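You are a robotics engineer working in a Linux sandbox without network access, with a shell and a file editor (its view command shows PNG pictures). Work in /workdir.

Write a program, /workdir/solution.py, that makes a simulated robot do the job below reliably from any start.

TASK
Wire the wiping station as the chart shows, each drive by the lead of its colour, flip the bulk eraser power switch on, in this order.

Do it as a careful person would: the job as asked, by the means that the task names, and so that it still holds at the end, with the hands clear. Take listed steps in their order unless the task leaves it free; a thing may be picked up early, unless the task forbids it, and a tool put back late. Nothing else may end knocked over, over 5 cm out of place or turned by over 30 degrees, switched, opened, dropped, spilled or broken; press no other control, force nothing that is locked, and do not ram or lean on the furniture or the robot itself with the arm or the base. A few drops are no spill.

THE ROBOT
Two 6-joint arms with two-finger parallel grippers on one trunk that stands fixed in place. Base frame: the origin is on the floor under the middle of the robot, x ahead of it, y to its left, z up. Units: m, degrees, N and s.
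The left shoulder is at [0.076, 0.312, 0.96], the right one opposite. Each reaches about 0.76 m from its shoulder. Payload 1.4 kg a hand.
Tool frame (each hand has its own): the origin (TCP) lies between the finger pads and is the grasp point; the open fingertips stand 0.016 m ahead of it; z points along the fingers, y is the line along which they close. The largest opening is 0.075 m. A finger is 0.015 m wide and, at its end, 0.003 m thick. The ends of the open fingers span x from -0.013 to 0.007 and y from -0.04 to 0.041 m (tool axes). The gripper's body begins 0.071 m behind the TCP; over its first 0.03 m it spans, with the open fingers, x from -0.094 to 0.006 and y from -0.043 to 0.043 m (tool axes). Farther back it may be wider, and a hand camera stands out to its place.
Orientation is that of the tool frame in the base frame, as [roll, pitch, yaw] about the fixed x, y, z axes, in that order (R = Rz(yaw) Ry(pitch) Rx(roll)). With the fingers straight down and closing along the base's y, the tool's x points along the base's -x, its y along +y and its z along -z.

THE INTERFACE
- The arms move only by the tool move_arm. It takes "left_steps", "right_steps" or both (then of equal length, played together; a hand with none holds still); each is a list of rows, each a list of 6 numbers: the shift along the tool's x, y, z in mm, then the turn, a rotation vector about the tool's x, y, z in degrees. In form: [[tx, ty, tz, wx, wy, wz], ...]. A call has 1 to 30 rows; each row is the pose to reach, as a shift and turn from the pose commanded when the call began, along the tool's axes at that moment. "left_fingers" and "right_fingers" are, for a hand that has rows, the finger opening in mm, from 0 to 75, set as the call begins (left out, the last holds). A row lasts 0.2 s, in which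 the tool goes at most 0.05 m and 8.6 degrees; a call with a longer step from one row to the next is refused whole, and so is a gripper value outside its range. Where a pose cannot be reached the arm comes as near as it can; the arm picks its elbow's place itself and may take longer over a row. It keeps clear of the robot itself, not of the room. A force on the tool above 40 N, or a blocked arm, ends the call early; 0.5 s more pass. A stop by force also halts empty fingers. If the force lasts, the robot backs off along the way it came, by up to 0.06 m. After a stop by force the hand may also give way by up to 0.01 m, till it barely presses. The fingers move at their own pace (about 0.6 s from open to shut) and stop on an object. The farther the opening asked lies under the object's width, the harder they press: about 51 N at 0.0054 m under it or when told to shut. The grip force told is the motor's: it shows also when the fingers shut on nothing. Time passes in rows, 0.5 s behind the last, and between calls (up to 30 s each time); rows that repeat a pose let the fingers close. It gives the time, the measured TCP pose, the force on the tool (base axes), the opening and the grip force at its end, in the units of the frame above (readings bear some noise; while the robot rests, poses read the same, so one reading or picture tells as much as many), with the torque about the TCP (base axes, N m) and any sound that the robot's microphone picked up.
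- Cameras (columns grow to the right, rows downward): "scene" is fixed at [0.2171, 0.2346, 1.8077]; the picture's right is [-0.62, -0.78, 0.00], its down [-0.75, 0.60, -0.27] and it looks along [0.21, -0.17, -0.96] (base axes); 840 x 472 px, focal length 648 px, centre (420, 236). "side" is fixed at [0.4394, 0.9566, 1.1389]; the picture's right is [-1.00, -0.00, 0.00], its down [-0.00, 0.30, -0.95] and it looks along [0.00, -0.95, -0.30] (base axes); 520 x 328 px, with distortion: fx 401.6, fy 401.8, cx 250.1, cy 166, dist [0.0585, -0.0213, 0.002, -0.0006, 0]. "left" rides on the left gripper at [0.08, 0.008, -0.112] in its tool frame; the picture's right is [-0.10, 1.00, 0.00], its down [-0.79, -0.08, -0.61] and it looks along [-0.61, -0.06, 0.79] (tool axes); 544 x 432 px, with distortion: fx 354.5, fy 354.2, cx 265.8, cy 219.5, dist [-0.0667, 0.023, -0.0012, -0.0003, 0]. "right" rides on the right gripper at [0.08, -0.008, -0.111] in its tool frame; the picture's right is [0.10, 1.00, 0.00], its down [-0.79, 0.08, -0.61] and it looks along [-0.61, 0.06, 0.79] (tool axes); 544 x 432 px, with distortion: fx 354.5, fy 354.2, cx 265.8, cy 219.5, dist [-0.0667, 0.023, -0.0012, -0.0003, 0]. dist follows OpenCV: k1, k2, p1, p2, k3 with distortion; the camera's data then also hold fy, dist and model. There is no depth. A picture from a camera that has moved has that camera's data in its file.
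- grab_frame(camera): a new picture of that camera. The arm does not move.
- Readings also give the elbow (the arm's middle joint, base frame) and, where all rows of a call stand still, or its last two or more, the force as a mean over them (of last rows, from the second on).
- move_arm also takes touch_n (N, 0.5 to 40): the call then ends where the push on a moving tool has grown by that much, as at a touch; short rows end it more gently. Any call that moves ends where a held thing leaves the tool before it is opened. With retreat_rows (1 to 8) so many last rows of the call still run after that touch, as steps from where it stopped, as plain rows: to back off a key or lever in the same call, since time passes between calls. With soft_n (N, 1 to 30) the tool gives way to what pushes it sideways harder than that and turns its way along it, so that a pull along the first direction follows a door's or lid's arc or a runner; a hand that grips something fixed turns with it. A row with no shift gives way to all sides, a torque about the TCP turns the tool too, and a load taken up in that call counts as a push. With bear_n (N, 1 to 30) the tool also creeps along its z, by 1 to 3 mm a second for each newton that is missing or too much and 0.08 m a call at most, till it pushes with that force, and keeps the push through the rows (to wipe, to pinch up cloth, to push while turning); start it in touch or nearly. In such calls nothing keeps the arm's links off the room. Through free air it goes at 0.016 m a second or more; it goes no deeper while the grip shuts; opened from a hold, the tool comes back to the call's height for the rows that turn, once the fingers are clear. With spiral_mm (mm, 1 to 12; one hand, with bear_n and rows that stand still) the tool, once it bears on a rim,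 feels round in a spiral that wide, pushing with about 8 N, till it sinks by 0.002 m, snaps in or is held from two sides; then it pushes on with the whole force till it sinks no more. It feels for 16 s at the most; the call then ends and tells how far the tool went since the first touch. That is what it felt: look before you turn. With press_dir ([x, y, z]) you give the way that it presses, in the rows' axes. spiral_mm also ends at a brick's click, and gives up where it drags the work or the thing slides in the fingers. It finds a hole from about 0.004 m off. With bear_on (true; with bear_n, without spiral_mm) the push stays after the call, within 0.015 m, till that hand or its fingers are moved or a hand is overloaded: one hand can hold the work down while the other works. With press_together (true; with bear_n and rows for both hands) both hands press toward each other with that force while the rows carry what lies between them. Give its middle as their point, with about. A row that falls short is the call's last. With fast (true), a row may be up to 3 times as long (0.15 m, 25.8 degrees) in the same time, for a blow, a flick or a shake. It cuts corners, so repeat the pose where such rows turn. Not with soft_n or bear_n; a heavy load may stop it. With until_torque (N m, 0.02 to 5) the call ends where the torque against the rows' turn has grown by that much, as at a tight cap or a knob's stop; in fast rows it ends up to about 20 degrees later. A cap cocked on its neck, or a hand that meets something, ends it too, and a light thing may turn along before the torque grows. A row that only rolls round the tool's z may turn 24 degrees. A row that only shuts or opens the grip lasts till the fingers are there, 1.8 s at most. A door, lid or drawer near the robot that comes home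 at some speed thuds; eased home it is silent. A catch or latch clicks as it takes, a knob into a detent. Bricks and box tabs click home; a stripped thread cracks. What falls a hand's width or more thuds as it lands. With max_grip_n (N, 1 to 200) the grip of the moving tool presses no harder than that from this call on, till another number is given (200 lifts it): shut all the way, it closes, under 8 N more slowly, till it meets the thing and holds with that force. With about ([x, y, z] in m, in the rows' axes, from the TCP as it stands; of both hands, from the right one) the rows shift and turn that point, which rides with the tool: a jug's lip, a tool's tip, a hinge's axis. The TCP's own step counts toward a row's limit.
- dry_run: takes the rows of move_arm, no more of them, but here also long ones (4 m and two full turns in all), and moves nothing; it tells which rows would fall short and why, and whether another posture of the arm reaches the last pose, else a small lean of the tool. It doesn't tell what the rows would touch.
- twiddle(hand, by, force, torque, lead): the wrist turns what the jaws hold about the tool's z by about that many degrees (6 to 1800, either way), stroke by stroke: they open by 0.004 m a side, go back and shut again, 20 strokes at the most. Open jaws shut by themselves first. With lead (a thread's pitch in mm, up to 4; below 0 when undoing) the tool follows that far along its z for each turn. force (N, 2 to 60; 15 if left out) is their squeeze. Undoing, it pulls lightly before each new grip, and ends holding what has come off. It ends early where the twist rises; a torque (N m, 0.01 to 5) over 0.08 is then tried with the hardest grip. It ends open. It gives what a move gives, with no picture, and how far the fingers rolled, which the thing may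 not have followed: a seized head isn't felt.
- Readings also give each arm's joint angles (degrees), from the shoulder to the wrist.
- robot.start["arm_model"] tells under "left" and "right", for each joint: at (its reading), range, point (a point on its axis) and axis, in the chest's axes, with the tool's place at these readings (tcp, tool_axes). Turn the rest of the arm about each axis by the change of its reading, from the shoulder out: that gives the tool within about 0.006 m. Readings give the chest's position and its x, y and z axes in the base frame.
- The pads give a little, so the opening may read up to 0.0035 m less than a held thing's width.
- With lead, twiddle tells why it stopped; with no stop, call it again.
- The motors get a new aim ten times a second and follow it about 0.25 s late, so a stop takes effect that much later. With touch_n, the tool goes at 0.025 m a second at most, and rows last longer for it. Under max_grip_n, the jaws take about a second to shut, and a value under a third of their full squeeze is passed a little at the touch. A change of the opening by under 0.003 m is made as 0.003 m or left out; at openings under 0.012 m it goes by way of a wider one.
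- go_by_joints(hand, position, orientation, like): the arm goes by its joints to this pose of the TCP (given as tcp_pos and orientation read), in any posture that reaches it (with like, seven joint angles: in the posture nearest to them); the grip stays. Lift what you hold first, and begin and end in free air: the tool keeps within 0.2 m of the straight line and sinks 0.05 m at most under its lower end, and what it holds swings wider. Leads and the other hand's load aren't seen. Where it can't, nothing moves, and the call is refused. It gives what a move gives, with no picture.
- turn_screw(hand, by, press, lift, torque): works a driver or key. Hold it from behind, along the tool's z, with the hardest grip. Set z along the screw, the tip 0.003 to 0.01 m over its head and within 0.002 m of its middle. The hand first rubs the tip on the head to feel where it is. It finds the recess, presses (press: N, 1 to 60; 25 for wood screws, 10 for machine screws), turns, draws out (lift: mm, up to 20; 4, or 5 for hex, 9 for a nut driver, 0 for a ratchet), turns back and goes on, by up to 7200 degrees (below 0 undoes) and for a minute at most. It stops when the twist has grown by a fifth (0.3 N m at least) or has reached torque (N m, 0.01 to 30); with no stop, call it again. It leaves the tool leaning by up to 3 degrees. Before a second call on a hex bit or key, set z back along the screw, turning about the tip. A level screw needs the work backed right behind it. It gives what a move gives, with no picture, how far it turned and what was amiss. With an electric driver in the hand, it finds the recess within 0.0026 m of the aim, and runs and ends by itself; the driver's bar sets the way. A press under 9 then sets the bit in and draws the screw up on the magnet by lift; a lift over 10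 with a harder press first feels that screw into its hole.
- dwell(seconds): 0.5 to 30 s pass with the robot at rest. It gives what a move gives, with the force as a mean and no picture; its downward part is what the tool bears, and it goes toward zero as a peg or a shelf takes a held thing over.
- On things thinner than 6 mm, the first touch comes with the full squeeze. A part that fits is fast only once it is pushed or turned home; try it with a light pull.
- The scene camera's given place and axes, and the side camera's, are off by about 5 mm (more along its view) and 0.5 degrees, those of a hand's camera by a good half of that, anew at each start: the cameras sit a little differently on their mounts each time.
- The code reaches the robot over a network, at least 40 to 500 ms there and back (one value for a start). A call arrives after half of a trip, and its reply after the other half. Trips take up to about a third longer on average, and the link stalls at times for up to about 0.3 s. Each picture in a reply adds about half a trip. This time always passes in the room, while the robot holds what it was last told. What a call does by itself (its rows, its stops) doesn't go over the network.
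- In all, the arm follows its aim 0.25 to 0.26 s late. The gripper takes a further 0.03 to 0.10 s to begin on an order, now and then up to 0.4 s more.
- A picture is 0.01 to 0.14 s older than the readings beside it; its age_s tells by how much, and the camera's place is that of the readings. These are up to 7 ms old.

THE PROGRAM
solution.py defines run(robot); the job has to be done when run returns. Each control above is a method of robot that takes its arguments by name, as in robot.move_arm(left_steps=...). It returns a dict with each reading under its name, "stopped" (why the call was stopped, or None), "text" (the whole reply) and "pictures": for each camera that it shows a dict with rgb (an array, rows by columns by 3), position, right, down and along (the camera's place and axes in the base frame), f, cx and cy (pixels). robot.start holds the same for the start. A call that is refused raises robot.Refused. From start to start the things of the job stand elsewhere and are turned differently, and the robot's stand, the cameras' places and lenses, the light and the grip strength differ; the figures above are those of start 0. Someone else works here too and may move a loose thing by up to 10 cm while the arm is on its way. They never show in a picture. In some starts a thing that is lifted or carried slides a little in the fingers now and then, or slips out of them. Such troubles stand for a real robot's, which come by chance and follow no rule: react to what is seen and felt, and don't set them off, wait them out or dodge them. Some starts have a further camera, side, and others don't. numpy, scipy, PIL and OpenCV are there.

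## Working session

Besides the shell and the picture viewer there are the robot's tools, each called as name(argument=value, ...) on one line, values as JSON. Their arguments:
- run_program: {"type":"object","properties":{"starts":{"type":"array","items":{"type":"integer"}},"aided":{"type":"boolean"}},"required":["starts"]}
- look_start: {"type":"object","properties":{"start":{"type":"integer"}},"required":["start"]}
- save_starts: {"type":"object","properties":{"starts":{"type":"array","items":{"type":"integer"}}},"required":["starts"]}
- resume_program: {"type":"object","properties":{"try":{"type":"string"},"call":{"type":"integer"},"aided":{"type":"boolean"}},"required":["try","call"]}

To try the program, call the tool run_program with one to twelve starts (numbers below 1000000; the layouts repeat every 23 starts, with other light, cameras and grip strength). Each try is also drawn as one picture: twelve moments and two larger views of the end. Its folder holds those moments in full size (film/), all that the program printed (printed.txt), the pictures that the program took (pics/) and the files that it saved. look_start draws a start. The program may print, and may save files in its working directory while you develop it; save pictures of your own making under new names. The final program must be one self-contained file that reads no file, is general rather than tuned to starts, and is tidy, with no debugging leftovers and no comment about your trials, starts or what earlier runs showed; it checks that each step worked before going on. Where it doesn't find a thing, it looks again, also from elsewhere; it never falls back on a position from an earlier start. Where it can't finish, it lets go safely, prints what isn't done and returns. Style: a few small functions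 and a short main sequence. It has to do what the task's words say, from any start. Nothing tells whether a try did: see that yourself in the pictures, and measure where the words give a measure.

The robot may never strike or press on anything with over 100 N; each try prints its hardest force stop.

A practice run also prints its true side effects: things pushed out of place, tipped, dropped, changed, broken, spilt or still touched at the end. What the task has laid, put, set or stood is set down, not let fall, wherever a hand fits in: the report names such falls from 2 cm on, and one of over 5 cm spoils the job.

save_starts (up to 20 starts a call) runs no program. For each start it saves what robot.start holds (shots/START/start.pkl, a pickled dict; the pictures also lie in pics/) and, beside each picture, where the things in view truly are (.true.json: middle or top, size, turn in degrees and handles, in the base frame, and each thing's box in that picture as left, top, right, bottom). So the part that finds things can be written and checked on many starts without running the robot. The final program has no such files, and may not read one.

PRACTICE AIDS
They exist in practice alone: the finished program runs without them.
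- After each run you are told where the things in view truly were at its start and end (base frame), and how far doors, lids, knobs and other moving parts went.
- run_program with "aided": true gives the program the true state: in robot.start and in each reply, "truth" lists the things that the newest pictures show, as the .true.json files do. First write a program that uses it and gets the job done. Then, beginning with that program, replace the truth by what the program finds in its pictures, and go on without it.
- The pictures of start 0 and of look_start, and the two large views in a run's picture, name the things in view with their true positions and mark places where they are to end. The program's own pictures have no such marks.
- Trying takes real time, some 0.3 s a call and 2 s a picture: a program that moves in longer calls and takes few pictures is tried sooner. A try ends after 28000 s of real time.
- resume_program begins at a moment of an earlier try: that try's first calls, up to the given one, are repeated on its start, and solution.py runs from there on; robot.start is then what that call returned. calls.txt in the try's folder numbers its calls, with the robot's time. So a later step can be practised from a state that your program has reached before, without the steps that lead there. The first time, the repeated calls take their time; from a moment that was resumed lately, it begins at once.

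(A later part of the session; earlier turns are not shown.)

```bash
cd /workdir; cat station.py vis.py
```

```text
from vis import *
from scipy.optimize import least_squares

COLOURS = list(HUES) + ["white"]
ROW = (2.5 - np.arange(6))[:, None] * [0, 1, 0]
DRIVES, PORTS = 0.044 * ROW, 0.038 * ROW
DRIVE = block([-26, -11, -70], [51.6, 11, 0], 2.6)
DIGITS = PORTS + np.transpose([[-29, -28.4, -28.2, -28.3, -27.9, -28.3], [0.4, 0.5, 0.1, -0.2, 0.5, 0.7], [0] * 6]) / 1000
SWITCH = np.array([-0.004, -0.1288, 0])


def rack_parts(order):
    return [(DRIVE + place, colour) for place, colour in zip(DRIVES, order)]


def scan(view, image, points, middle, far, step):
    """What the image shows at the points of a thing, for each place around middle where it may stand."""
    grid = np.stack(np.meshgrid(*[np.arange(-r, r, step) for r in far], [0]), -1).reshape(-1, 3)
    turns = [rot(0, 0, yaw) for yaw in range(-18, 19, 3)]
    shown = np.concatenate([sample(image, view.pixels(at(middle, grid[:, None] + points.reshape(-1, 3) @ R.T))) for R in turns])
    pose = lambda k: middle @ frame(grid[k % len(grid)], turns[k // len(grid)])
    return shown.reshape((-1,) + points.shape[:-1] + image.shape[2:]), pose


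def find_rack(view):
    """The rack's pose and its drives' colours from left to right."""
    maps = np.dstack([cv2.blur(likeness(view.rgb, colour), (5, 5)) * view.free for colour in COLOURS])
    spots = np.array([[-26, 0, -60], [-26, 0, -30], [-23, -6, 0], [-23, 6, 0], [45, -6, 0], [45, 6, 0]]) / 1000
    shown, pose = scan(view, maps, DRIVES[:, None] + spots, frame([0.58, 0.04, TABLE + 0.105]), (0.08, 0.12), 0.007)
    shown = shown.mean(2)
    best = (shown.max(1) @ [1, 1, 1, 1, 1, 0.3]).argmax()
    order = [COLOURS[k] for k in linear_sum_assignment(-shown[best])[1]]
    pose, quality = fit([view], rack_parts(order), pose(best), [0.015] * 3 + [3] * 3, (20, 10, 5, 3))
    return pose, order, quality


def sheet(low, high, step=0.001):
    """A grid of points in the plane z = 0."""
    return np.moveaxis(np.mgrid[low[0]:high[0]:step, low[1]:high[1]:step, :1][..., 0], 0, -1)


def white_print(view):
    light = view.rgb.min(2)
    return ramp(light / (cv2.morphologyEx(light, cv2.MORPH_OPEN, np.ones((25, 25))) + 20), 1.25, 1.9) * view.free


def fit_digits(view, pose, spread):
    """The pose near the given one at which the hub's digits fit the picture, and how many of them do."""
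    light, change, spread = view.rgb.min(2), np.zeros(6), np.array(spread, float)
    patch = sheet((-0.012, -0.012), (0.0121, 0.0121), 0.0005).reshape(-1, 3)
    for tolerance in (10, 5, 2, 1, 1):
        now = moved(pose, change * spread)
        pixels = view.pixels(at(now, DIGITS[:, None] + patch))
        shown = sample(light, pixels)
        ground, white = np.percentile(shown, (40, 95), axis=1)[..., None]
        ink = ramp((shown - ground) / (white - ground + 1), 0.3, 0.7)
        place = lambda T, points=DIGITS: view.pixels(at(T, points)).ravel()
        misses = place(now, DIGITS + ink @ patch / (ink.sum(1)[:, None] + 1e-6)) - place(now)
        seen = (abs(ink.mean(1) - 0.19) < 0.06) & (white > 1.3 * ground)[:, 0] & (sample(view.free, pixels).mean(1) > 0.95)
        weights = seen / (1 + (norm(misses.reshape(6, 2), axis=1) / tolerance) ** 2)
        slopes = np.array([place(moved(pose, (change + 0.01 * e) * spread)) - place(now) for e in np.eye(6)]) / 0.01
        weighted = slopes * np.repeat(weights, 2)
        change += np.linalg.solve(weighted @ slopes.T + 0.25 * np.eye(6), weighted @ misses - 0.25 * change)
    return moved(pose, change * spread), (weights > 0.3).sum()


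def find_hub(view, guess, far):
    """The hub's pose within far (ahead, aside) of the guess, and how many of its digits were seen."""
    maps = np.dstack([cv2.GaussianBlur(a, (0, 0), 4) for a in (white_print(view), likeness(view.rgb, "red"))])
    spots = np.r_[DIGITS, DIGITS + [0, 0.019, 0], [SWITCH + [0, 0, 0.009]]]
    shown, pose = scan(view, maps, spots, guess, far, 0.004)
    best = (shown[:, :6, 0].sum(1) - shown[:, 6:12, 0].sum(1) + shown[:, 12, 1]).argmax()
    return fit_digits(view, pose(best), [0.01, 0.01, 0.0001, 0.05, 0.05, 3])


def switch_lean(view, hub):
    """How far behind its pivot the red lever's middle shows."""
    around = sheet((-0.03, -0.015), (0.03, 0.015)) + SWITCH + [0, 0, 0.009]
    red = sample(likeness(view.rgb, "red"), view.pixels(at(hub, around)))
    return (red * (around - SWITCH)[..., 0]).sum() / (red.sum() + 1e-6)


def calibrate(sights):
    """Both arms' joint offsets, the rack's pose and the worst misfit, from joint readings with hand poses in the rack's axes."""
    unpack = lambda x: (dict(zip(SIDES, x[:12].reshape(2, 6))), frame(x[12:15] / 100 + [0.58, 0.04, TABLE + 0.104], rot(0, 0, x[15])))

    def misfits(x):
        offsets, rack = unpack(x)
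        errors = [inv(forward(side, q + offsets[side])) @ rack @ hand for side, q, hand in sights]
        doubts = np.tile([1.5, 0.5, 0.8, 1.8, 1.5, 2.7], 2)
        return np.r_[np.ravel([np.r_[E[:3, 3] / 0.002, turn_of(E) / 0.4] for E in errors]), x[:12] / doubts, x[14] / 0.5]

    best = least_squares(misfits, np.zeros(16))
    return *unpack(best.x), abs(best.fun).max()
from core import *
from itertools import product
from scipy.optimize import linear_sum_assignment
from scipy.ndimage import gaussian_filter1d


def block(low, high, bevel=0):
    """Corners of a bevelled box, from sizes in mm."""
    middle, half = np.add(low, high) / 2, np.subtract(high, low) / 2
    return np.array([middle + signs * (half - bevel * (1 - axis))
                     for signs in product((-1, 1), repeat=3) for axis in np.eye(3)]) / 1000


FINGER = np.array([[[6, 0, 15.5], [6, 2.8, 15.5], [-7, 0, 15.5]], [[6, 0, -10.5], [6, 7.2, -10.5], [-25, 0, -10.5]],
                   [[6, 0, -60.5], [6, 27.8, -60.5], [-60, 0, -60.5]]]) / 1000


def fingers(width):
    return [((FINGER[k:k + 2].reshape(-1, 3) + [0, width / 2, 0]) * [1, s, 1], "black") for s in (1, -1) for k in (0, 1)]


def placed(picture):
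    axes = Rotation.from_matrix(np.transpose([picture[k] for k in ("right", "down", "along")]))
    return frame(picture["position"], axes.as_matrix())


class View:
    """A picture of a hand camera, with the poses of hand and camera, and what the gripper leaves free of it."""

    def __init__(self, picture, hand, mount, width=None):
        self.hand, self.eye = hand, hand @ mount
        self.rgb = np.float32(picture["rgb"])
        self.lens = picture
        self.free = np.ones(self.rgb.shape[:2], np.float32)
        half = max(43, 28 + 500 * (width or 0))
        palm = block([-94, -half, -80], [6, half, -66])
        for corners in [palm] + ([] if width is None else [part for part, _ in fingers(width)]):
            cv2.fillConvexPoly(self.free, cv2.convexHull(np.int32(self.pixels(at(self.hand, corners)))), 0)
        self.free = cv2.erode(self.free, np.ones((5, 5)))

    def pixels(self, points):
        p = at(inv(self.eye), points)
        x, y = (p[..., k] / np.maximum(p[..., 2], 0.005) for k in (0, 1))
        k1, k2, p1, p2, k3 = self.lens["dist"]
        r = np.minimum(x * x + y * y, 2)
        bulge = 1 + r * (k1 + r * (k2 + r * k3)) + 2 * (p1 * y + p2 * x)
        return np.stack([self.lens["f"] * (x * bulge + p2 * r) + self.lens["cx"],
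                         self.lens["fy"] * (y * bulge + p1 * r) + self.lens["cy"]], -1)


def sample(image, pixels):
    flat = np.float32(pixels).reshape(len(pixels), -1, 2)
    return cv2.remap(image, flat, None, cv2.INTER_LINEAR).reshape(pixels.shape[:-1] + image.shape[2:])


HUES = {"red": (357, 11), "orange": (24, 11), "yellow": (50, 12), "green": (130, 35), "blue": (223, 12)}


def ramp(x, low, high):
    return np.clip((x - low) / (high - low), 0, 1)


def likeness(rgb, colour):
    """How much each pixel looks like paint of this colour, from 0 to 1."""
    hue, saturation, value = cv2.split(cv2.cvtColor(rgb, cv2.COLOR_RGB2HSV))
    if colour in HUES:
        middle, width = HUES[colour]
        return ramp(abs((hue - middle + 180) % 360 - 180), 1.3 * width, 0.7 * width) * ramp(saturation * value / (value + 20), 0.2, 0.35)
    plain = ramp(saturation * value / (value + 20), 0.3, 0.15)
    return plain * {"white": ramp(value, 60, 130), "black": ramp(value, 150, 90), "metal": 1}[colour]


def outline(view, parts, pose):
    """Short visible pieces of the outline of convex parts: their ends, outward normals, lengths and colours."""
    colours = sorted({colour for _, colour in parts})
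    paint, pieces = np.zeros_like(view.free), []
    for corners, colour in sorted(parts, key=lambda part: -norm(at(pose, part[0].mean(0)) - view.eye[:3, 3])):
        uv = view.pixels(at(pose, corners))
        ring = cv2.convexHull(np.float32(uv), returnPoints=False).ravel()
        cv2.fillConvexPoly(paint, np.int32(uv[ring] * 8), colours.index(colour) + 1, shift=3)
        for a, b in zip(ring, np.roll(ring, -1)):
            length = norm(uv[b] - uv[a])
            count = int(min(np.ceil(length / 14), 20) * (length > 3))
            stops = np.linspace(corners[a], corners[b], count + 1)
            normal = (uv[b] - uv[a])[::-1] * [1, -1] / max(length, 1)
            pieces += [(stops[i:i + 2], normal, length / count, colours.index(colour) + 1) for i in range(count)]
    ends, normals, lengths, labels = map(np.array, zip(*pieces))
    middles = view.pixels(at(pose, ends.mean(1)))
    inner, outer = (sample(paint, np.round(middles + px * normals)) for px in (-2, 2))
    seen = (inner == labels) & (outer != labels) & (sample(view.free, middles) > 0.9)
    return ends[seen], normals[seen], np.minimum(lengths[seen] / 14, 1), np.array(colours)[labels[seen] - 1]


def evidence(view, pose, ends, normals, colours, step):
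    """For each piece, how much the picture looks like its edge at 81 shifts along the normal."""
    along = view.pixels(at(pose, ends[:, :1] + np.linspace(0.1, 0.9, 5)[:, None] * (ends[:, 1:] - ends[:, :1])))
    pad = max(int(4 / step), 20)
    across = np.arange(-40 - pad, 41 + pad)[:, None] * step * normals[:, None]
    rgb = sample(view.rgb, along[:, :, None] + across[:, None]).mean(1)
    blur = lambda a, px: gaussian_filter1d(a, max(px / step, 0.5), axis=1)
    edge = norm(np.gradient(blur(rgb, 0.6), axis=1), axis=2) / step
    edge = edge / (np.sqrt(blur(edge ** 2, 3)) + 3)
    inside = np.zeros_like(edge)
    for colour in set(colours):
        inside[colours == colour] = likeness(rgb[colours == colour], colour)
    inside = blur(inside, 1)
    before, after = (np.roll(inside, k * int(2.5 / step + 0.5), 1) for k in (1, -1))
    region = -gaussian_filter1d(inside, 8, axis=1, order=1) * 20
    table = edge * (0.25 + 0.25 * before + 0.25 * np.maximum(before - after, 0)) + region * min(2 * step, 1)
    return (table * sample(view.free, along[:, 2, None] + across))[:, pad:-pad]


def moved(pose, change):
    return pose @ frame(change[:3], rot(change[3:]))


def fit(views, parts, pose, spread, reaches=(12, 5, 3)):
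    """The pose near the given one at which the parts' outline fits the pictures best, and how well it does."""
    dice, change, spread = np.random.default_rng(0), np.zeros(6), np.array(spread, float)
    for reach in reaches:
        now, step = moved(pose, change * spread), reach / 40
        pieces = [(view, *outline(view, parts, now)) for view in views]
        if min(len(ends) for _, ends, *_ in pieces) < 6:
            return pose, 0
        weights = np.concatenate([lengths for *_, lengths, _ in pieces])
        table = np.concatenate([evidence(view, now, ends, normals, colours, step) for view, ends, normals, _, colours in pieces])
        place = lambda T: np.concatenate([(view.pixels(at(T, ends.mean(1))) * normals).sum(1) for view, ends, normals, *_ in pieces])
        slopes = (np.array([place(moved(pose, (change + 0.01 * e) * spread)) for e in np.eye(6)]) - place(now)) / 0.01
        mean, cov = np.zeros(6), inv(np.eye(6) + slopes @ slopes.T / len(table) / (reach / 3) ** 2)
        for soften in np.r_[np.linspace(4, 0.5, 8), [0.5] * 6]:
            soft = np.pad(gaussian_filter1d(table * weights[:, None], soften, axis=1), ((0, 0), (1, 1)))
            tries = dice.multivariate_normal(mean, cov, 500)
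            shifts = np.clip(tries @ slopes / step + 41.5, 0, 82).astype(int)
            scores = soft[np.arange(len(table)), shifts].sum(1)
            best = tries[np.argsort(((change + tries) ** 2).sum(1) / 4 - scores)[:40]]
            mean, cov = best.mean(0), 0.25 * cov + np.cov(best.T)
        change += mean
    return moved(pose, change * spread), scores.max() / weights.sum()
```

```bash
cd /workdir; cat leads.py plug.py chart.py assemble.py devx.py tmp/dg.py tmp/ed.py
```

```text
from station import *
from collections import namedtuple
from scipy.spatial import cKDTree

MAT = np.array([76, 126, 156])
PAINTS = {"red": (200, 50, 52), "orange": (235, 130, 55), "yellow": (230, 205, 65), "green": (62, 140, 78),
          "blue": (60, 100, 190), "white": (225, 228, 228)}
FINGERTIP = np.array([0, 0, 0.016])
HAND = np.array([[x, s * y, z] for x, y, z in ((-94, 43, -71), (-60, 50, -60), (-25, 25, -10), (6, 20, 15), (100, 30, -110))
                 for s in (-1, 0, 1)]) / 1000


def disc(size):
    return cv2.getStructuringElement(cv2.MORPH_ELLIPSE, (size, size))


def opened(mask, size):
    return cv2.morphologyEx(np.uint8(mask), cv2.MORPH_OPEN, disc(size), borderValue=0)


def table_map(view, middle, far):
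    """Points of the table in steps of 1 mm, and the number of the lead colour at each (0: mat, -1: anything else)."""
    points = sheet((-far, -far), (far, far)) + middle
    pixels = view.pixels(points)
    rgb = sample(view.rgb, pixels) * (sample(view.free, pixels) > 0.99)[..., None]
    rgb *= MAT / np.median(np.r_[rgb[rgb[..., 2] > 1.25 * rgb[..., 0] + 5], [MAT]], 0)
    known = [(s * MAT, 0) for s in np.linspace(0.45, 1.25, 9)] + [(np.full(3, grey), -1) for grey in range(0, 160, 25)]
    known += [(s * (a * np.array(PAINTS[colour]) + (1 - a) * MAT), k + 1) for k, colour in enumerate(COLOURS)
              for a in (1.15, 1, 0.8, 0.6) for s in (0.7, 0.85, 1, 1.15)]
    weigh = np.float32([[0.2, 0.2, 0.2], [0.7, -0.7, 0], [0.4, 0.4, -0.8]]).T
    shades = np.float32([shade for shade, _ in known]) @ weigh
    labels = np.array([label for _, label in known])[(rgb @ weigh @ shades.T - (shades ** 2).sum(1) / 2).argmax(2)]
    bare, mat = np.argwhere(opened(labels == 0, 15)), np.zeros(labels.shape, np.uint8)
    if len(bare):
        cv2.fillConvexPoly(mat, cv2.convexHull(np.int32(bare[:, ::-1])), 1)
    table_map.dbg = rgb  #D
    return points, np.where(mat > cv2.dilate(opened(labels != 0, 35), disc(9)), labels, -1)


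def cable_spots(labels, colour):
    """Places on a cable: the pixel, the heading away from the nearer plug, the way to that plug and the room beside it."""
    number = COLOURS.index(colour) + 1
    mask, taken = opened(labels == number, 2), np.argwhere(opened(labels != 0, 2))
    foreign = sum(opened(labels == k + 1, 3) for k in range(6) if k + 1 != number)[tuple(taken.T)] > 0
    wide, reached, way = cv2.dilate(mask, disc(5)), cv2.dilate(opened(mask, 11), disc(17)), np.full(mask.shape, 0.02)
    for _ in range(70):
        way += 0.002 * (1 - reached)
        reached |= cv2.dilate(reached, disc(5)) & wide
    own = np.argwhere(mask)
    for pixel in own[way[mask > 0] > 0.035][::16]:
        piece = own[norm(own - pixel, axis=1) < 12]
        offsets = piece - piece.mean(0)
        sizes, axes = np.linalg.eigh(offsets.T @ offsets / len(piece))
        if sizes[0] > 4 or sizes[1] < 30:
            continue
        along = axes[:, 1] * (1 if offsets @ axes[:, 1] @ way[tuple(piece.T)] > 0 else -1)
        aside, ahead = abs((taken - piece.mean(0)) @ axes).T
        room = aside[(ahead < 16) & (aside > 4.5 + ahead / 4) | foreign & (ahead < 28) & (aside < 7)].min(initial=40)
        yield tuple(np.int32(piece.mean(0).round())), np.degrees(np.arctan2(*along[::-1])), way[tuple(pixel)], room / 1000


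def breaks(labels, colour):
    """How often a lead is cut by what lies on it."""
    mask = opened(labels == COLOURS.index(colour) + 1, 2)
    pieces = cv2.connectedComponents(mask | cv2.dilate(opened(labels < 0, 15), disc(9)))[1]
    return (np.bincount(pieces[mask > 0], minlength=1) > 170).sum() - 1


def clearance(T, rack, hub):
    """How far the hand stays from the rack, the hub and the chart behind them."""
    hand = at(T, HAND)
    gaps = [max(0.63, T[0, 3] + 0.05) + 0.3 * (hand[:, 2] - TABLE) - hand[:, 0]]
    for pose, low, high in zip((rack, hub), ([-37, -134, -105], [-50, -149, -30]), ([52, 134, 0], [26, 116, 25])):
        inside = at(inv(pose), hand) * 1000
        gaps.append(norm(inside - inside.clip(low, high), axis=1) / 1000)
    return np.min(gaps)


Pinch = namedtuple("Pinch", "colour pose way room lead")


def plan_pinch(side, view, middle, colours, rack, hub, missed):
    """The best pinch: just behind a plug that lies on the camera's side, or else anywhere (its way is None)."""
    points, labels = table_map(view, middle, 0.25)
    plans = []
    for colour in colours:
        covered = 5 * breaks(labels, colour)
        for pixel, heading, way, room in cable_spots(labels, colour):
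            cost = covered + 500 * max(0.02 - room, 0) + 5 * points[pixel][0]
            cost += 3 * sum(norm(points[pixel] - place) < 0.025 for place in missed)
            for off, lean, flip in product(range(-40, 41, 10), range(0, 41, 10), (0, 180)):
                good = 0.05 < way < 0.105 and not flip
                plans.append((cost + (off / 30) ** 2 + lean / 60 + (20 * abs(way - 0.08) if good else 8),
                              colour, pixel, heading + off + flip, lean, way if good else None, room))
    for cost, colour, pixel, heading, lean, way, room in sorted(plans, key=lambda plan: plan[0])[:6000]:
        T = tool(points[pixel] - [0, 0, 0.003], heading, lean) @ frame([-0.004 if lean else 0, 0, -0.016])
        if clearance(T, rack, hub) > 0.012 and all(slack(side, up(T, dz)) > 8 for dz in (0, -0.03, 0.07)):
            plan_pinch.dbg = cost, heading, lean, labels, points  #D
            return Pinch(colour, T, way, room, points[labels == COLOURS.index(colour) + 1])


def aim_pinch(view, plan, astray):
    """The planned pose put right over the cable; None if the lead lies farther astray than this (m)."""
    spot = at(plan.pose, FINGERTIP)
    points, labels = table_map(view, spot + [0, 0, 0.003], 0.14)
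    cable = points[(opened(labels == COLOURS.index(plan.colour) + 1, 2) > 0) & (norm(points - spot, axis=2) < 0.05)]
    if len(cable) < 60 or np.percentile(cKDTree(plan.lead[:, :2]).query(cable[:, :2])[0], 80) > astray:
        return None
    nearest = cable[norm(cable - spot, axis=1).argmin()]
    shift = (cable[norm(cable - nearest, axis=1) < 0.007].mean(0) - spot) * [1, 1, 0]
    return frame(shift) @ plan.pose if norm(shift) < astray else None
from station import *
from copy import copy


def cone(low, low_radius, high, high_radius):
    return np.array([rot(0, 0, a) @ [r, 0, z] for z, r in ((low, low_radius), (high, high_radius)) for a in range(0, 360, 30)]) / 1000


BODY, METAL = block([-4.9, -8.5, -12.6], [4.9, 8.5, 11.9], 1.6), block([-2.7, -6, -21.5], [2.7, 6, -10.6], 0.5)
RELIEF, CABLE = cone(11.9, 3.76, 21.5, 2.6), cone(21.5, 1.9, 38, 1.9)
TIP = np.array([0, 0, -0.0215])
# Edges of a held plug that face the camera: x, then y and z of both ends (mm), and a weight.
CREASES = np.array([[-2.4, -4.5, -21.5, 4.5, -21.5, 1], [-4, -4.5, -12.6, 4.5, -12.6, 1]] + [
    line for s in (-1, 1) for line in ([-3.3, 4.5 * s, 11.9, 6.5 * s, 11.9, 0.5], [-2.3, 6 * s, -20, 6 * s, -14, 1],
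                                       [-3.3, 8.5 * s, -10, 8.5 * s, 10, 1], [0, 3.6 * s, 13, 2.7 * s, 20.5, 0.5])])


def plug_parts(colour):
    return [(BODY, colour), (METAL, "metal"), (RELIEF, colour), (CABLE, colour)]


def strokes(image, noise):
    """Edges as vectors at twice their angle, so that either contrast counts alike, and their strength."""
    gx, gy = (cv2.Sobel(np.atleast_3d(image), cv2.CV_32F, *d).reshape(image.shape[:2] + (-1,)) / 8 for d in ((1, 0), (0, 1)))
    xx, xy, yy = (gx * gx).sum(2), (gx * gy).sum(2), (gy * gy).sum(2)
    strength = np.sqrt(xx + yy) + 1e-6
    scale = 1 / strength / (np.sqrt(cv2.GaussianBlur(xx + yy, (0, 0), 2.5)) + noise)
    return np.dstack([(xx - yy) * scale, 2 * xy * scale, (xx + yy) * scale])


def plug_stencil(view, pose):
    """Weights for strokes and colour round a plug at this pose, and the pixel of their corner."""
    rings = [view.pixels(at(pose, part)) for part in (METAL, BODY, RELIEF, CABLE)]
    corner = np.concatenate(rings).min(0).astype(int) - 8
    shape = np.zeros((np.concatenate(rings).max(0).astype(int) + 8 - corner)[::-1], np.uint8)
    for ring, shade in zip(rings, (100, 200, 200, 200)):
        cv2.fillConvexPoly(shape, cv2.convexHull(np.int32((ring - corner) * 8)), shade, cv2.LINE_AA, 3)
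    edges, paint = strokes(np.float32(shape), 3), np.float32(shape > 150)
    core, halo = cv2.erode(paint, np.ones((7, 7))), cv2.dilate(paint, np.ones((13, 13))) * (shape == 0)
    share = lambda a: a / (a.sum() + 1e-6)
    return np.dstack([edges[..., :2] / edges[..., 2].sum(), -0.3 * share(core), share(paint) - share(halo)]), corner


def plug_maps(view, colour):
    paint = likeness(view.rgb, colour) * (0.15 if colour == "white" else 0.6)
    maps = cv2.GaussianBlur(np.dstack([strokes(view.rgb, 3), paint]) * view.free[..., None], (0, 0), 0.8)
    return cv2.copyMakeBorder(maps, *[600] * 4, cv2.BORDER_CONSTANT)


def match_plug(view, maps, pose, px):
    """How well a plug of this pose shows within px pixels of its place, and the pose shifted there."""
    stencil, (u, v) = plug_stencil(view, pose)
    window = maps[600 + v - px:600 + v + px + len(stencil), 600 + u - px:600 + u + px + stencil.shape[1]]
    _, score, _, place = cv2.minMaxLoc(cv2.matchTemplate(window, np.float32(stencil), cv2.TM_CCORR))
    depth = at(inv(view.eye), pose[:3, 3])[2]
    return score, frame(view.eye[:3, :2] @ np.subtract(place, px) * depth / view.lens["f"]) @ pose


def find_plug(view, colour, guess, far, tilt):
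    """The pose of a hanging plug within about far (m) and tilt (degrees) of the guess, and how well it fits."""
    maps, eye = plug_maps(view, colour), view.eye[:3, 3]
    ray = guess[:3, 3] - eye
    px, sizes = int(min(far / norm(ray) * view.lens["f"], 200)), int(far / norm(ray) / 0.08)
    heading = np.degrees(np.arctan2(ray[1], ray[0]))
    roll = np.degrees(np.arctan2(*(rot(0, 0, -heading) @ guess[:3, 2])[1:] * [-1, 1]))
    tries = product(1.08 ** np.arange(-sizes, sizes + 1), roll + np.arange(-tilt, tilt + 1, 7), (0, 45, 90, 135))
    poses = [frame(eye + scale * ray, rot(0, 0, heading) @ rot(a, 0, 0) @ rot(0, 0, b)) for scale, a, b in tries]
    found = sorted((match_plug(view, maps, pose, px) for pose in poses), key=lambda match: -match[0])
    fits = [fit([view], plug_parts(colour), pose, [0.008] * 3 + [5, 5, 20], (6, 3, 2)) + (score,) for score, pose in found[:3]]
    pose, quality, score = max(fits, key=lambda f: f[1] + f[2])
    find_plug.dbg = quality, score  #D
    return pose, quality + score + 0.35 * (colour == "white")


def cross_plug(views, poses, colour):
    """The pose of a plug that was found in two views, and how far their rays miss each other."""
    eyes = [view.eye[:3, 3] for view in views]
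    rays = [(pose[:3, 3] - eye) / norm(pose[:3, 3] - eye) for pose, eye in zip(poses, eyes)]
    across = [np.eye(3) - np.outer(ray, ray) for ray in rays]
    middle = np.linalg.solve(sum(across), sum(A @ eye for A, eye in zip(across, eyes)))
    axis = np.cross(*[np.cross(ray, pose[:3, 2]) for ray, pose in zip(rays, poses)])
    upright = frame(middle, Rotation.align_vectors([axis * np.sign(axis[2])], [[0, 0, 1]])[0].as_matrix())
    misses, views = [A @ (middle - eye) for A, eye in zip(across, eyes)], [copy(view) for view in views]
    for view, miss in zip(views, misses):
        view.eye = frame(miss) @ view.eye
    maps, turned = [plug_maps(view, colour) for view in views], [moved(upright, [0] * 5 + [yaw]) for yaw in range(0, 180, 12)]
    scores = [sum(match_plug(view, m, pose, 2)[0] for view, m in zip(views, maps)) / 2 for pose in turned]
    fits = [fit(views, plug_parts(colour), turned[k], [0.002] * 3 + [3, 3, 10], (4, 2, 2)) + (scores[k],) for k in np.argsort(scores)[-3:]]
    cross_plug.dbg = fits, scores  #D
    return max(fits, key=lambda f: f[1] + f[2])[0], norm(misses[0] - misses[1])
from station import *


def chart_icons(rgb, colour):
    """The middles of the patches of this colour that have an icon's shape and lie on white paper."""
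    count, numbers, sizes, middles = cv2.connectedComponentsWithStats(np.uint8(likeness(rgb, colour) > 0.5))
    paper = likeness(rgb, "white")
    for number in np.flatnonzero((sizes[:, 4] > 200) & (sizes[:, 4] < 2000) & (sizes[:, 2] > 1.5 * sizes[:, 3])):
        grown = [cv2.dilate(np.uint8(numbers == number), np.ones((k, k))) for k in (5, 9)]
        if paper[grown[1] > grown[0]].mean() > 0.7:
            yield (*middles[number], COLOURS.index(colour))


def read_chart(view):
    """The colours of ports 1 to 6, or None. White has a gap in the column, or the end that is not under the title."""
    board = sheet((-0.45, -0.4), (0, 0.55), 0.0015)[..., [2, 1, 0]] * [1, 1, -1] + [0.8, 0, 0.68]
    rgb = sample(view.rgb, view.pixels(board))
    rgb = 200 * rgb / (cv2.morphologyEx(cv2.blur(rgb, (3, 3)), cv2.MORPH_CLOSE, np.ones((15, 75))) + 5)
    read_chart.dbg = rgb, None  #D
    for icons in product(*[chart_icons(rgb, colour) for colour in HUES]):
        icons = np.array(sorted(icons, key=lambda icon: icon[1]))
        steps = np.diff(icons[:, :2], axis=0)
        step = np.median(steps, 0)
        wide = steps[:, 1] > 1.5 * step[1]
        if wide.sum() > 1 or norm(steps / (1 + wide[:, None]) - step, axis=1).max() > 0.45 * step[1]:
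            continue
        letters = lambda place: abs(np.diff(cv2.getRectSubPix(rgb.max(2), (int(2 * step[1]), int(step[1])), tuple(place)))).mean(1).max()
        titled = letters(icons[0, :2] - step) > 0.55 * letters(icons[0, :2] - [2.5 * step[1], 0])
        read_chart.dbg = rgb, np.array([letters(icons[0, :2] - step), letters(icons[-1, :2] + 1.15 * step)]) / letters(icons[0, :2] - [2.5 * step[1], 0])  #D
        order = [COLOURS[int(k)] for k in icons[:, 2]]
        order.insert(wide.argmax() + 1 if wide.any() else 5 * titled, "white")
        return order
"""assemble.py dbg|clean [extra.py] -> solution.py"""
import sys,re
HEAD='"""Wires the wiping station as its chart shows, then flips the eraser\'s power switch on."""\n'
mode=sys.argv[1]; head=[]; body=[]
for m in ('core','vis','station','leads','plug','chart','job'):
    L=[]
    for l in open(m+'.py').read().split('\n'):
        if re.match(r'from (core|vis|station|leads|plug|chart) import',l): continue
        if re.match(r'(from|import) ',l): head.append(l); continue
        if l.endswith('#D') and mode=='clean': continue
        L.append(l)
    body.append('\n'.join(L).strip('\n'))
std=sorted(l for l in set(head) if re.search('collections|contextlib|copy|itertools',l)); third=sorted(set(head)-set(std),key=lambda l:(l[0]=='f',l))
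out=HEAD+'\n'.join(std)+'\n\n'+'\n'.join(third)+'\n\n'+'\n\n\n'.join(body)+'\n'
if mode!='clean': out+='\n'+open('devx.py').read()
for f in sys.argv[2:]: out+='\n'+open(f).read()
open('solution.py','w').write(out); print(len(out.split('\n')),'lines')
import sys, os, pickle, time
np.set_printoptions(precision=4, suppress=True, linewidth=170)
CAP=1600; FORCE={}
class Stop(BaseException): pass
class Rec:
    """wraps the robot: records replies, logs calls"""
    def __init__(s,robot,verbose=True):
        s.r=robot; s.start=robot.start; s.Refused=robot.Refused; s.last=robot.start; s.n=0; s.t0=time.time(); s.verbose=verbose; s.tag=''; s.truth=[]; s.force_hang={}
        s.f=open('rec.pkl','wb'); pickle.dump(('start',{},robot.start),s.f)
        n=os.getcwd().split('start')[-1]; s.first=1-2*(int(n)%2) if n.isdigit() else 1
        if n.isdigit(): s.force_hang=dict(FORCE.get(int(n),{}))
    def __getattr__(s,name):
        def call(**k):
            f,names=sys._getframe(1),[]
            while f: names.append(f.f_code.co_name); f=f.f_back
            where=[n for n in names if n not in('look','look_past_fingers','approach','play','move','grip','together','wait','anchor')][0]
            if s.last['t']>CAP and not os.environ.get('FAKE'): raise Stop
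            try: r=getattr(s.r,name)(**k)
            except s.Refused as e: print('REFUSED',name,where,str(e)[:200]); raise
            s.n+=1
            pickle.dump((name,k,{a:b for a,b in r.items() if a!='pictures'}),s.f); s.f.flush()
            if 'left_tcp_pos' in r:
                s.last=r
                hs=[h for h in ('left','right') if h+'_steps' in k or k.get('hand')==h]
                if s.verbose: print(f"  #{s.n} {name[:4]} t={r['t']} ({time.time()-s.t0:.0f}s)",*[f"{h[0]}:{r[h+'_tcp_pos']} w={r[h+'_grip_width']} F={r[h+'_ft_force']}" for h in hs],where,r['stopped'] or '',r.get('heard') or '')
                if r['stopped'] or r.get('heard') not in(None,'','snap','click'): print('EVENT',s.n,where,r['stopped'],r.get('heard'))
            if name=='grab_frame':
                tr=r.get('truth') or []; s.truth=tr['things'] if isinstance(tr,dict) else tr
                s.tag=f"{s.n:03d}_{k['camera'][0]}{where}"+('' if 'look_past_fingers' not in names else 'A' if s.last[k['camera']+'_grip_width']<.03 else 'B')
                pics={c:dict(p,rgb=cv2.imencode('.jpg',p['rgb'],[cv2.IMWRITE_JPEG_QUALITY,97,cv2.IMWRITE_JPEG_SAMPLING_FACTOR,cv2.IMWRITE_JPEG_SAMPLING_FACTOR_444])[1]) for c,p in r['pictures'].items()}
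                pickle.dump(dict(r,pictures=pics,last={a:b for a,b in s.last.items() if a!='pictures'},tag=s.tag),open(f"p{s.tag}.pkl",'wb'))
            return r
        return call
    def near(s,col,T):
        P=[t for t in s.truth if t['name']==col+' drive plug']
        if not P: return ''
        t=min(P,key=lambda t:np.linalg.norm(t['centre']-T[:3,3])); return f"TRUE {t['centre']} y{(t['yaw']-90+90)%180-90:.0f} t{t['tilt']}"
    def check(s,name,arms,*rest):
        print('CHECK',name,s.n,arms.state['t']); pickle.dump(({k:v for k,v in arms.__dict__.items() if k not in('robot','state')},[dict(vars(x)) if isinstance(x,Station) else x for x in rest]),open(f'c{s.n:03d}_{name}.pkl','wb'))
def restore(rb,f):
    d,rest=pickle.load(open(f,'rb')); a=Arms.__new__(Arms); a.__dict__.update(d); a.robot=rb; a.state=rb.start
    st=Station(); st.__dict__.update(rest[0]); return (a,st,*rest[1:])
job_run=run
def run(robot):
    if not os.environ.get('FAKE'): sys.stdout=open('log.txt','w',buffering=1)
    try: job_run(Rec(robot,not os.environ.get('FAKE')))
    except Stop: print('CAPPED')
import sys; sys.path.insert(0,'/workdir')
from dv import *
import station as S
from station import *
for f in sys.argv[1:]:
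    side,p,r=load(f); v=runview(f)
    rack,order,q=find_rack(v); hub,n=find_hub(v,rack@frame([-0.105,0,-0.0755]),(0.04,0.07))
    patch = sheet((-0.012, -0.012), (0.0121, 0.0121), 0.0005).reshape(-1, 3)
    shown=sample(v.rgb.min(2),v.pixels(at(hub,DIGITS[:,None]+patch)))
    g,w=np.percentile(shown,(40,95),axis=1)[...,None]; ink=ramp((shown-g)/(w-g+1),.3,.7)
    print(f[-28:],round(q,2),[c[0] for c in order],n,ink.mean(1).round(2),w.ravel().round(),g.mean().round())
def edit(f,*pairs):
    s=open(f).read()
    for a,b in pairs:
        assert s.count(a)==1,(f,s.count(a),a)
        s=s.replace(a,b)
    open(f,'w').write(s)
def between(f,a,b,new):
    s=open(f).read(); i=s.index(a); j=s.index(b,i); open(f,'w').write(s[:i]+new+s[j:])
```

```bash
cd /workdir; python3 tmp/dg.py runs/032_start60/p0[0-9]*findB*; grep -n "survey\|CALIB\|sight" runs/032_start60/log.txt | cut -c1-220 | head -60; cat dv.py | head -70
```

```text
/032_start60/p007_lfindB.pkl 1.0 ['r', 'y', 'g', 'b', 'w', 'o'] 6 [0.16 0.2  0.2  0.2  0.22 0.22] [217. 218. 217. 215. 214. 213.] 74.0
/032_start60/p020_rfindB.pkl 0.97 ['r', 'y', 'g', 'b', 'w', 'o'] 4 [0.2  0.25 0.24 0.23 0.26 0.26] [254. 254. 254. 254. 254. 254.] 120.0
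/032_start60/p024_rfindB.pkl 0.66 ['b', 'r', 'y', 'g', 'w', 'o'] 2 [0.22 0.27 0.26 0.25 0.29 0.28] [253. 254. 254. 254. 254. 254.] 126.0
/032_start60/p028_rfindB.pkl 0.71 ['o', 'r', 'y', 'g', 'b', 'w'] 3 [0.21 0.26 0.25 0.24 0.27 0.27] [254. 254. 254. 254. 254. 254.] 136.0
/032_start60/p032_rfindB.pkl 0.93 ['r', 'y', 'g', 'b', 'w', 'o'] 2 [0.22 0.26 0.26 0.25 0.28 0.22] [254. 254. 254. 254. 254. 254.] 128.0
/032_start60/p037_lfindB.pkl 1.04 ['r', 'y', 'g', 'b', 'w', 'o'] 6 [0.16 0.2  0.2  0.2  0.22 0.22] [239. 240. 237. 237. 235. 234.] 82.0
/032_start60/p046_rfindB.pkl 0.9 ['r', 'y', 'g', 'b', 'w', 'o'] 2 [0.22 0.26 0.25 0.24 0.28 0.27] [254. 254. 254. 254. 254. 254.] 133.0
/032_start60/p050_rfindB.pkl 0.78 ['r', 'y', 'g', 'b', 'o', 'w'] 1 [0.23 0.27 0.26 0.26 0.28 0.27] [254. 254. 254. 254. 254. 254.] 133.0
/032_start60/p054_rfindB.pkl 0.72 ['o', 'r', 'y', 'g', 'b', 'w'] 3 [0.21 0.26 0.25 0.24 0.27 0.27] [254. 254. 254. 254. 254. 254.] 136.0
/032_start60/p058_rfindB.pkl 0.97 ['r', 'y', 'g', 'b', 'w', 'o'] 3 [0.21 0.26 0.25 0.24 0.27 0.2 ] [254. 254. 254. 254. 254. 254.] 121.0
/032_start60/p063_lfindB.pkl 1.02 ['r', 'y', 'g', 'b', 'w', 'o'] 6 [0.16 0.2  0.2  0.2  0.22 0.22] [211. 212. 210. 210. 207. 208.] 71.0
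/032_start60/p072_rfindB.pkl 0.89 ['r', 'y', 'g', 'b', 'w', 'o'] 2 [0.22 0.27 0.26 0.25 0.28 0.28] [254. 254. 254. 254. 254. 254.] 136.0
/032_start60/p076_rfindB.pkl 0.89 ['o', 'r', 'y', 'g', 'b', 'w'] 2 [0.22 0.26 0.26 0.25 0.28 0.28] [254. 254. 254. 254. 254. 254.] 125.0
/032_start60/p080_rfindB.pkl 0.67 ['o', 'r', 'y', 'g', 'b', 'w'] 2 [0.22 0.27 0.26 0.25 0.28 0.27] [254. 254. 254. 254. 254. 254.] 143.0
/032_start60/p084_rfindB.pkl 0.96 ['r', 'y', 'g', 'b', 'w', 'o'] 1 [0.21 0.26 0.25 0.24 0.23 0.23] [253. 254. 254. 254. 254. 253.] 95.0
6:survey left [0.5716 0.068  0.8346] [2.1113 1.4835 7.3216] ['red', 'yellow', 'green', 'blue', 'white', 'orange'] 1.0015432028672102 [-0.1129  0.0072 -0.0755] [2.0118 1.6137 0.0096] 6
7:  #8 move t=10.1 (28s) l:[0.3353, 0.1157, 0.9661] w=0.075 F=[3.2, -1.9, 1.9] sights  
8:  sight [0.572  0.0634 0.8307] [1.8099 1.7162 7.392 ] 1.1171499974960755
9:  #10 move t=12.7 (35s) l:[0.4747, 0.0688, 0.8955] w=0.075 F=[-2.6, 4.2, -0.2] sights  
10:  sight [0.5747 0.0662 0.8351] [2.3956 1.9755 7.8891] 0.9051222756758096
11:  #12 move t=14.8 (43s) l:[0.4314, 0.0487, 1.0635] w=0.0 F=[-0.6, -0.3, -1.5] survey  
12:  #14 move t=16.3 (48s) l:[0.4306, 0.0492, 1.0633] w=0.075 F=[1.4, -2.5, 0.0] survey  
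13:  #16 move t=18.5 (56s) l:[0.303, 0.3526, 1.0402] w=0.075 F=[1.6, 1.1, 2.9] survey  
16:survey right [0.5687 0.0506 0.8324] [1.1251 3.2531 6.2349] ['red', 'yellow', 'green', 'blue', 'white', 'orange'] 0.930533995566763 [-0.113   0.0069 -0.0755] [ 0.9089  3.3163 -1.1641] 4
19:survey right [0.5629 0.0917 0.8317] [1.167  2.8424 6.3107] ['orange', 'red', 'yellow', 'green', 'blue', 'white'] 0.8202661366285867 [-0.1126 -0.0365 -0.0755] [ 0.98    2.9102 -1.0879] 2
22:survey right [0.5682 0.054  0.834 ] [1.4895 2.4612 6.7871] ['red', 'yellow', 'green', 'blue', 'white', 'orange'] 0.8038808367319289 [-0.1118  0.0076 -0.0755] [ 1.3238  2.5523 -0.7421] 3
25:survey right [0.5662 0.0506 0.832 ] [1.1898 3.6656 6.3405] ['red', 'yellow', 'green', 'blue', 'white', 'orange'] 0.9140074556800174 [-0.113   0.0069 -0.0755] [ 0.9463  3.7324 -1.0923] 2
26:  #33 move t=34.3 (109s) r:[0.295, -0.3518, 1.0393] w=0.0745 F=[0.7, -0.2, 1.7] survey  
27:CALIBRATED {'left': array([ 0.    , -0.2673, -0.1154, -2.0723, -0.0878,  0.776 ]), 'right': array([-0.,  0.,  0., -0., -0.,  0.])} [0.5824 0.0586 0.8451] [0.     0.     8.0322] 1.151305326597261 3 ['yellow', 'blue', '
30:survey left [0.5708 0.0679 0.8344] [2.1496 1.4564 7.3312] ['red', 'yellow', 'green', 'blue', 'white', 'orange'] 1.0254800051575317 [-0.1127  0.0071 -0.0755] [2.0515 1.5889 0.0202] 6
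31:  #38 move t=40.6 (127s) l:[0.3331, 0.1154, 0.9669] w=0.075 F=[2.2, -3.3, 1.4] sights  
32:  sight [0.5722 0.0634 0.8304] [1.8058 1.7408 7.4239] 1.1284914036928266
33:  #40 move t=43.0 (134s) l:[0.4726, 0.0672, 0.8927] w=0.075 F=[-2.8, 3.8, -0.3] sights  
34:  sight [0.5752 0.0665 0.8354] [2.3777 1.7284 8.0598] 0.904719208732923
35:  #42 move t=45.3 (141s) l:[0.3072, 0.3591, 1.0475] w=0.075 F=[1.0, -0.9, 3.3] survey  
38:survey right [0.5684 0.0497 0.8323] [1.1418 3.0041 5.9747] ['red', 'yellow', 'green', 'blue', 'white', 'orange'] 0.868139349498319 [-0.1123  0.0066 -0.0755] [ 0.9477  3.0682 -1.2506] 2
41:survey right [0.5624 0.0921 0.8316] [1.1983 3.2486 6.4318] ['orange', 'red', 'yellow', 'green', 'blue', 'white'] 0.7904585790101549 [-0.1153 -0.0368 -0.0755] [ 0.9487  3.3283 -2.2384] 1
44:survey right [0.5691 0.0536 0.8338] [1.3765 3.4008 6.6932] ['red', 'yellow', 'green', 'blue', 'white', 'orange'] 0.82885190784494 [-0.1131  0.007  -0.0755] [ 1.1387  3.4828 -1.0241] 3
47:survey right [0.5659 0.0509 0.8321] [1.1297 2.9774 6.3664] ['red', 'yellow', 'green', 'blue', 'white', 'orange'] 0.9443384169893149 [-0.1124  0.0072 -0.0755] [ 0.9326  3.0424 -1.0515] 3
48:  #59 move t=61.4 (189s) r:[0.2942, -0.3509, 1.0422] w=0.0747 F=[1.1, 0.1, 3.2] survey  
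49:CALIBRATED {'left': array([ 0.    , -0.2864, -0.0831, -2.059 , -0.2139,  0.6676]), 'right': array([-0.,  0., -0.,  0.,  0.,  0.])} [0.5819 0.0581 0.8448] [0.     0.     7.9621] 1.1438647509332722 3 ['yellow', 'blue', 
52:survey left [0.5711 0.0681 0.8346] [2.1473 1.272  7.3935] ['red', 'yellow', 'green', 'blue', 'white', 'orange'] 1.0143369602639234 [-0.1126  0.0072 -0.0755] [2.0607 1.4068 0.0618] 6
53:  #64 move t=67.9 (207s) l:[0.3353, 0.1156, 0.9679] w=0.075 F=[1.6, -2.6, 1.9] sights  
54:  sight [0.5729 0.0624 0.8314] [1.7532 1.636  7.1803] 1.1399225316528332
55:  #66 move t=70.4 (215s) l:[0.4738, 0.0697, 0.8945] w=0.075 F=[-3.1, 4.3, 0.4] sights  
56:  sight [0.5755 0.0657 0.8356] [2.2878 1.8603 7.9742] 0.9169803166567712
57:  #68 move t=72.7 (222s) l:[0.3124, 0.3577, 1.0456] w=0.075 F=[0.8, -0.9, 3.1] survey  
60:survey right [0.5689 0.0498 0.832 ] [1.2229 3.2664 6.1851] ['red', 'yellow', 'green', 'blue', 'white', 'orange'] 0.8571057719360071 [-0.1129  0.007  -0.0755] [ 1.0082  3.3355 -1.1425] 2
63:survey right [0.5616 0.0919 0.8322] [1.2315 2.2583 6.1679] ['orange', 'red', 'yellow', 'green', 'blue', 'white'] 0.8296960437868968 [-0.1119 -0.0371 -0.0755] [ 1.0874  2.3302 -1.0102] 2
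66:survey right [0.5679 0.0537 0.8344] [1.4265 1.8793 6.7064] ['red', 'yellow', 'green', 'blue', 'white', 'orange'] 0.7310142809735108 [-0.1112  0.0079 -0.0755] [ 1.3045  1.968  -0.7565] 2
69:survey right [0.5659 0.0509 0.8315] [1.1102 3.3249 6.4657] ['red', 'yellow', 'green', 'blue', 'white', 'orange'] 0.9472333412422723 [-0.1129  0.0071 -0.0755] [ 0.8848  3.3893 -1.1542] 2
70:  #85 move t=88.9 (272s) r:[0.2966, -0.3515, 1.042] w=0.075 F=[1.4, 0.4, 3.3] survey  
71:CALIBRATED {'left': array([-0.    , -0.3126, -0.0179, -2.0123, -0.2085,  0.6842]), 'right': array([ 0.,  0.,  0., -0., -0., -0.])} [0.5819 0.0579 0.8447] [0.     0.     7.8721] 1.3843694014342849 3 ['yellow', 'blue', 
import pickle,sys,glob,json,time
sys.path.insert(0,'/workdir/tmp')
from vis import *
from mont import mont
np.set_printoptions(precision=4,suppress=True,linewidth=170)
MOUNT={'left':frame([.08,.008,-.1115],rot(-28.4137,-31.3697,91.7637)),'right':frame([.08,-.008,-.1115],rot(-30.543,-27.7075,81.0959))}
def startview(n,side):
    s=pickle.load(open(f'/workdir/shots/{n}/start.pkl','rb')); p=s['pictures'][side]; return View(p,placed(p)@inv(MOUNT[side]),MOUNT[side])
def load(f):
    r=pickle.load(open(f,'rb')); side,p=list(r['pictures'].items())[0]
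    if p['rgb'].ndim<3: p['rgb']=cv2.imdecode(p['rgb'],1)
    return side,p,r
class Draw:
    def __init__(s,v,k=2,gamma=1): s.v=v; s.k=k; s.im=cv2.resize(((np.clip(v.rgb,0,255)[::-1,::-1,::-1]/255)**gamma*255).astype('u1'),None,fx=k,fy=k,interpolation=cv2.INTER_CUBIC)
    def uv(s,u): return (np.array(s.v.rgb.shape[1::-1])-.5-np.asarray(u))*s.k-.5
    def dots(s,U,c=(255,0,255),r=1):
        for u in s.uv(U).reshape(-1,2): cv2.circle(s.im,tuple(int(a) for a in np.clip(u*16,-1e6,1e6)),int(r*16),c,-1,cv2.LINE_AA,4)
        return s
    def line(s,U,c=(255,0,255),closed=False): cv2.polylines(s.im,[np.int32(s.uv(U)*16)],closed,c,1,cv2.LINE_AA,4); return s
    def crop(s,u,w,h):
        c=s.uv(u); s.im=cv2.getRectSubPix(s.im,(w,h),(float(int(c[0]))+.5,float(int(c[1]))+.5)); return s
    def text(s,t,y=14):
        cv2.putText(s.im,t,(3,y),0,.45,(0,0,0),3); cv2.putText(s.im,t,(3,y),0,.45,(0,255,255),1); return s
def drawfit(d,parts,pose,c=(255,0,255)):
    ends,n,w,col=outline(d.v,parts,pose)
    for e in ends: d.dots(d.v.pixels(at(pose,e.mean(0))),c,1.2)
    return d
def bundle(views,poses,partsf,P,Psig,spread,reaches=(8,6,4,3,3,2,2),groups=None,verbose=False):
    """joint fit of shape params P (parts=partsf(P,i)) and per-group pose changes"""
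    P0=np.array(P,float); P=P0.copy(); Psig=np.array(Psig,float); spread=np.array(spread,float); groups=groups or list(range(len(views))); G=max(groups)+1
    X=np.zeros((G,6)); k=len(P)
    for reach in reaches:
        H=np.diag(np.r_[1/Psig**2,np.tile(1/spread**2,G)]); g=H@np.r_[P0-P,-X.ravel()]; rs=[]
        for i,v in enumerate(views):
            x=X[groups[i]]; T=moved(poses[i],x); parts=partsf(P,i); ends,n,w,col=outline(v,parts,T)
            if len(ends)<3: continue
            tab=evidence(v,T,ends,n,col,reach/40); s=np.arange(-40,41)*reach/40
            j=(tab*np.exp(-.5*(s/reach*1.5)**2)).argmax(1); d=s[j]; w=w*tab[np.arange(len(j)),j]**2*(abs(j-40)<38)/(1+(d/(reach/3))**2)*2
            V=np.concatenate([p[0] for p in parts]); m=ends.mean(1)
            # barycentric of mids on vertex pairs
            W=np.zeros((len(m),len(V))); o=0; best=np.full(len(m),9.)
            for c,_ in parts:
                for a in range(len(c)):
                    e=c-c[a]; L=(e**2).sum(1)+1e-15; t=((m-c[a])@e.T/L).clip(0,1); dist=norm(c[a]+t[...,None]*e-m[:,None],axis=2); b=dist.argmin(1); db=dist.min(1)
                    for q in np.where(db<best)[0]: best[q]=db[q]; W[q]=0; W[q,o+a]+=1-t[q,b[q]]; W[q,o+b[q]]+=t[q,b[q]]
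                o+=len(c)
            f=lambda P,x:(v.pixels(at(moved(poses[i],x),W@np.concatenate([p[0] for p in partsf(P,i)])))*n).sum(1)
            f0=f(P,x); J=np.zeros((len(m),k+6*G))
            for a in range(k): J[:,a]=(f(P+np.eye(k)[a]*1e-5,x)-f0)/1e-5
            for a in range(6): J[:,k+6*groups[i]+a]=(f(P,x+np.eye(6)[a]*1e-5)-f0)/1e-5
            H+=J.T@(J*w[:,None]); g+=J.T@(w*d); rs+=list(d)
        dx=np.linalg.solve(H,g); P+=dx[:k]; X+=dx[k:].reshape(G,6)
        if verbose: print(reach,len(rs),np.median(np.abs(rs)).round(2),(P*1000).round(2))
    return P,X,[moved(T,X[g]) for T,g in zip(poses,groups)]
def calib(pic,side,w=.075):
    v=View(pic,placed(pic)@inv(MOUNT[side]),MOUNT[side]); v.free[330:]=0
    T,q=fit([v],fingers(w),v.hand,[.003,.003,.004,.3,.3,.3],(25,8,3)); return inv(v.hand)@T,q
_cal={}
def offsets(d):
    if d not in _cal:
        f=glob.glob(d+'/c*_cal.pkl'); C=pickle.load(open('/workdir/tmp/CAL.pkl','rb'))
        _cal[d]=dict(pickle.load(open(f[0],'rb'))[0]['offset'],n=int(f[0][-11:-8])) if f else C[d][0] if d in C else {s:np.zeros(6) for s in SIDES}
    return _cal[d]
def runview(f):
    import os; side,p,r=load(f); d=os.path.dirname(f)
    if (d,side) not in _cal:
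        s=pickle.load(open(d+'/rec.pkl','rb'))[2]; _cal[d,side]=calib(s['pictures'][side],side)[0]
    H=placed(p)@inv(MOUNT[side]); H=forward(side,joints(side,H)+offsets(d)[side]*(int(f.split('/')[-1][1:4])>offsets(d).get('n',0)))
    v=View(p,H,inv(_cal[d,side])@MOUNT[side],r['last'][side+'_grip_width']); v.r=r; v.side=side; v.name=f.replace('runs/','').replace('.pkl','').replace('start',''); return v
def merged(fa):
```

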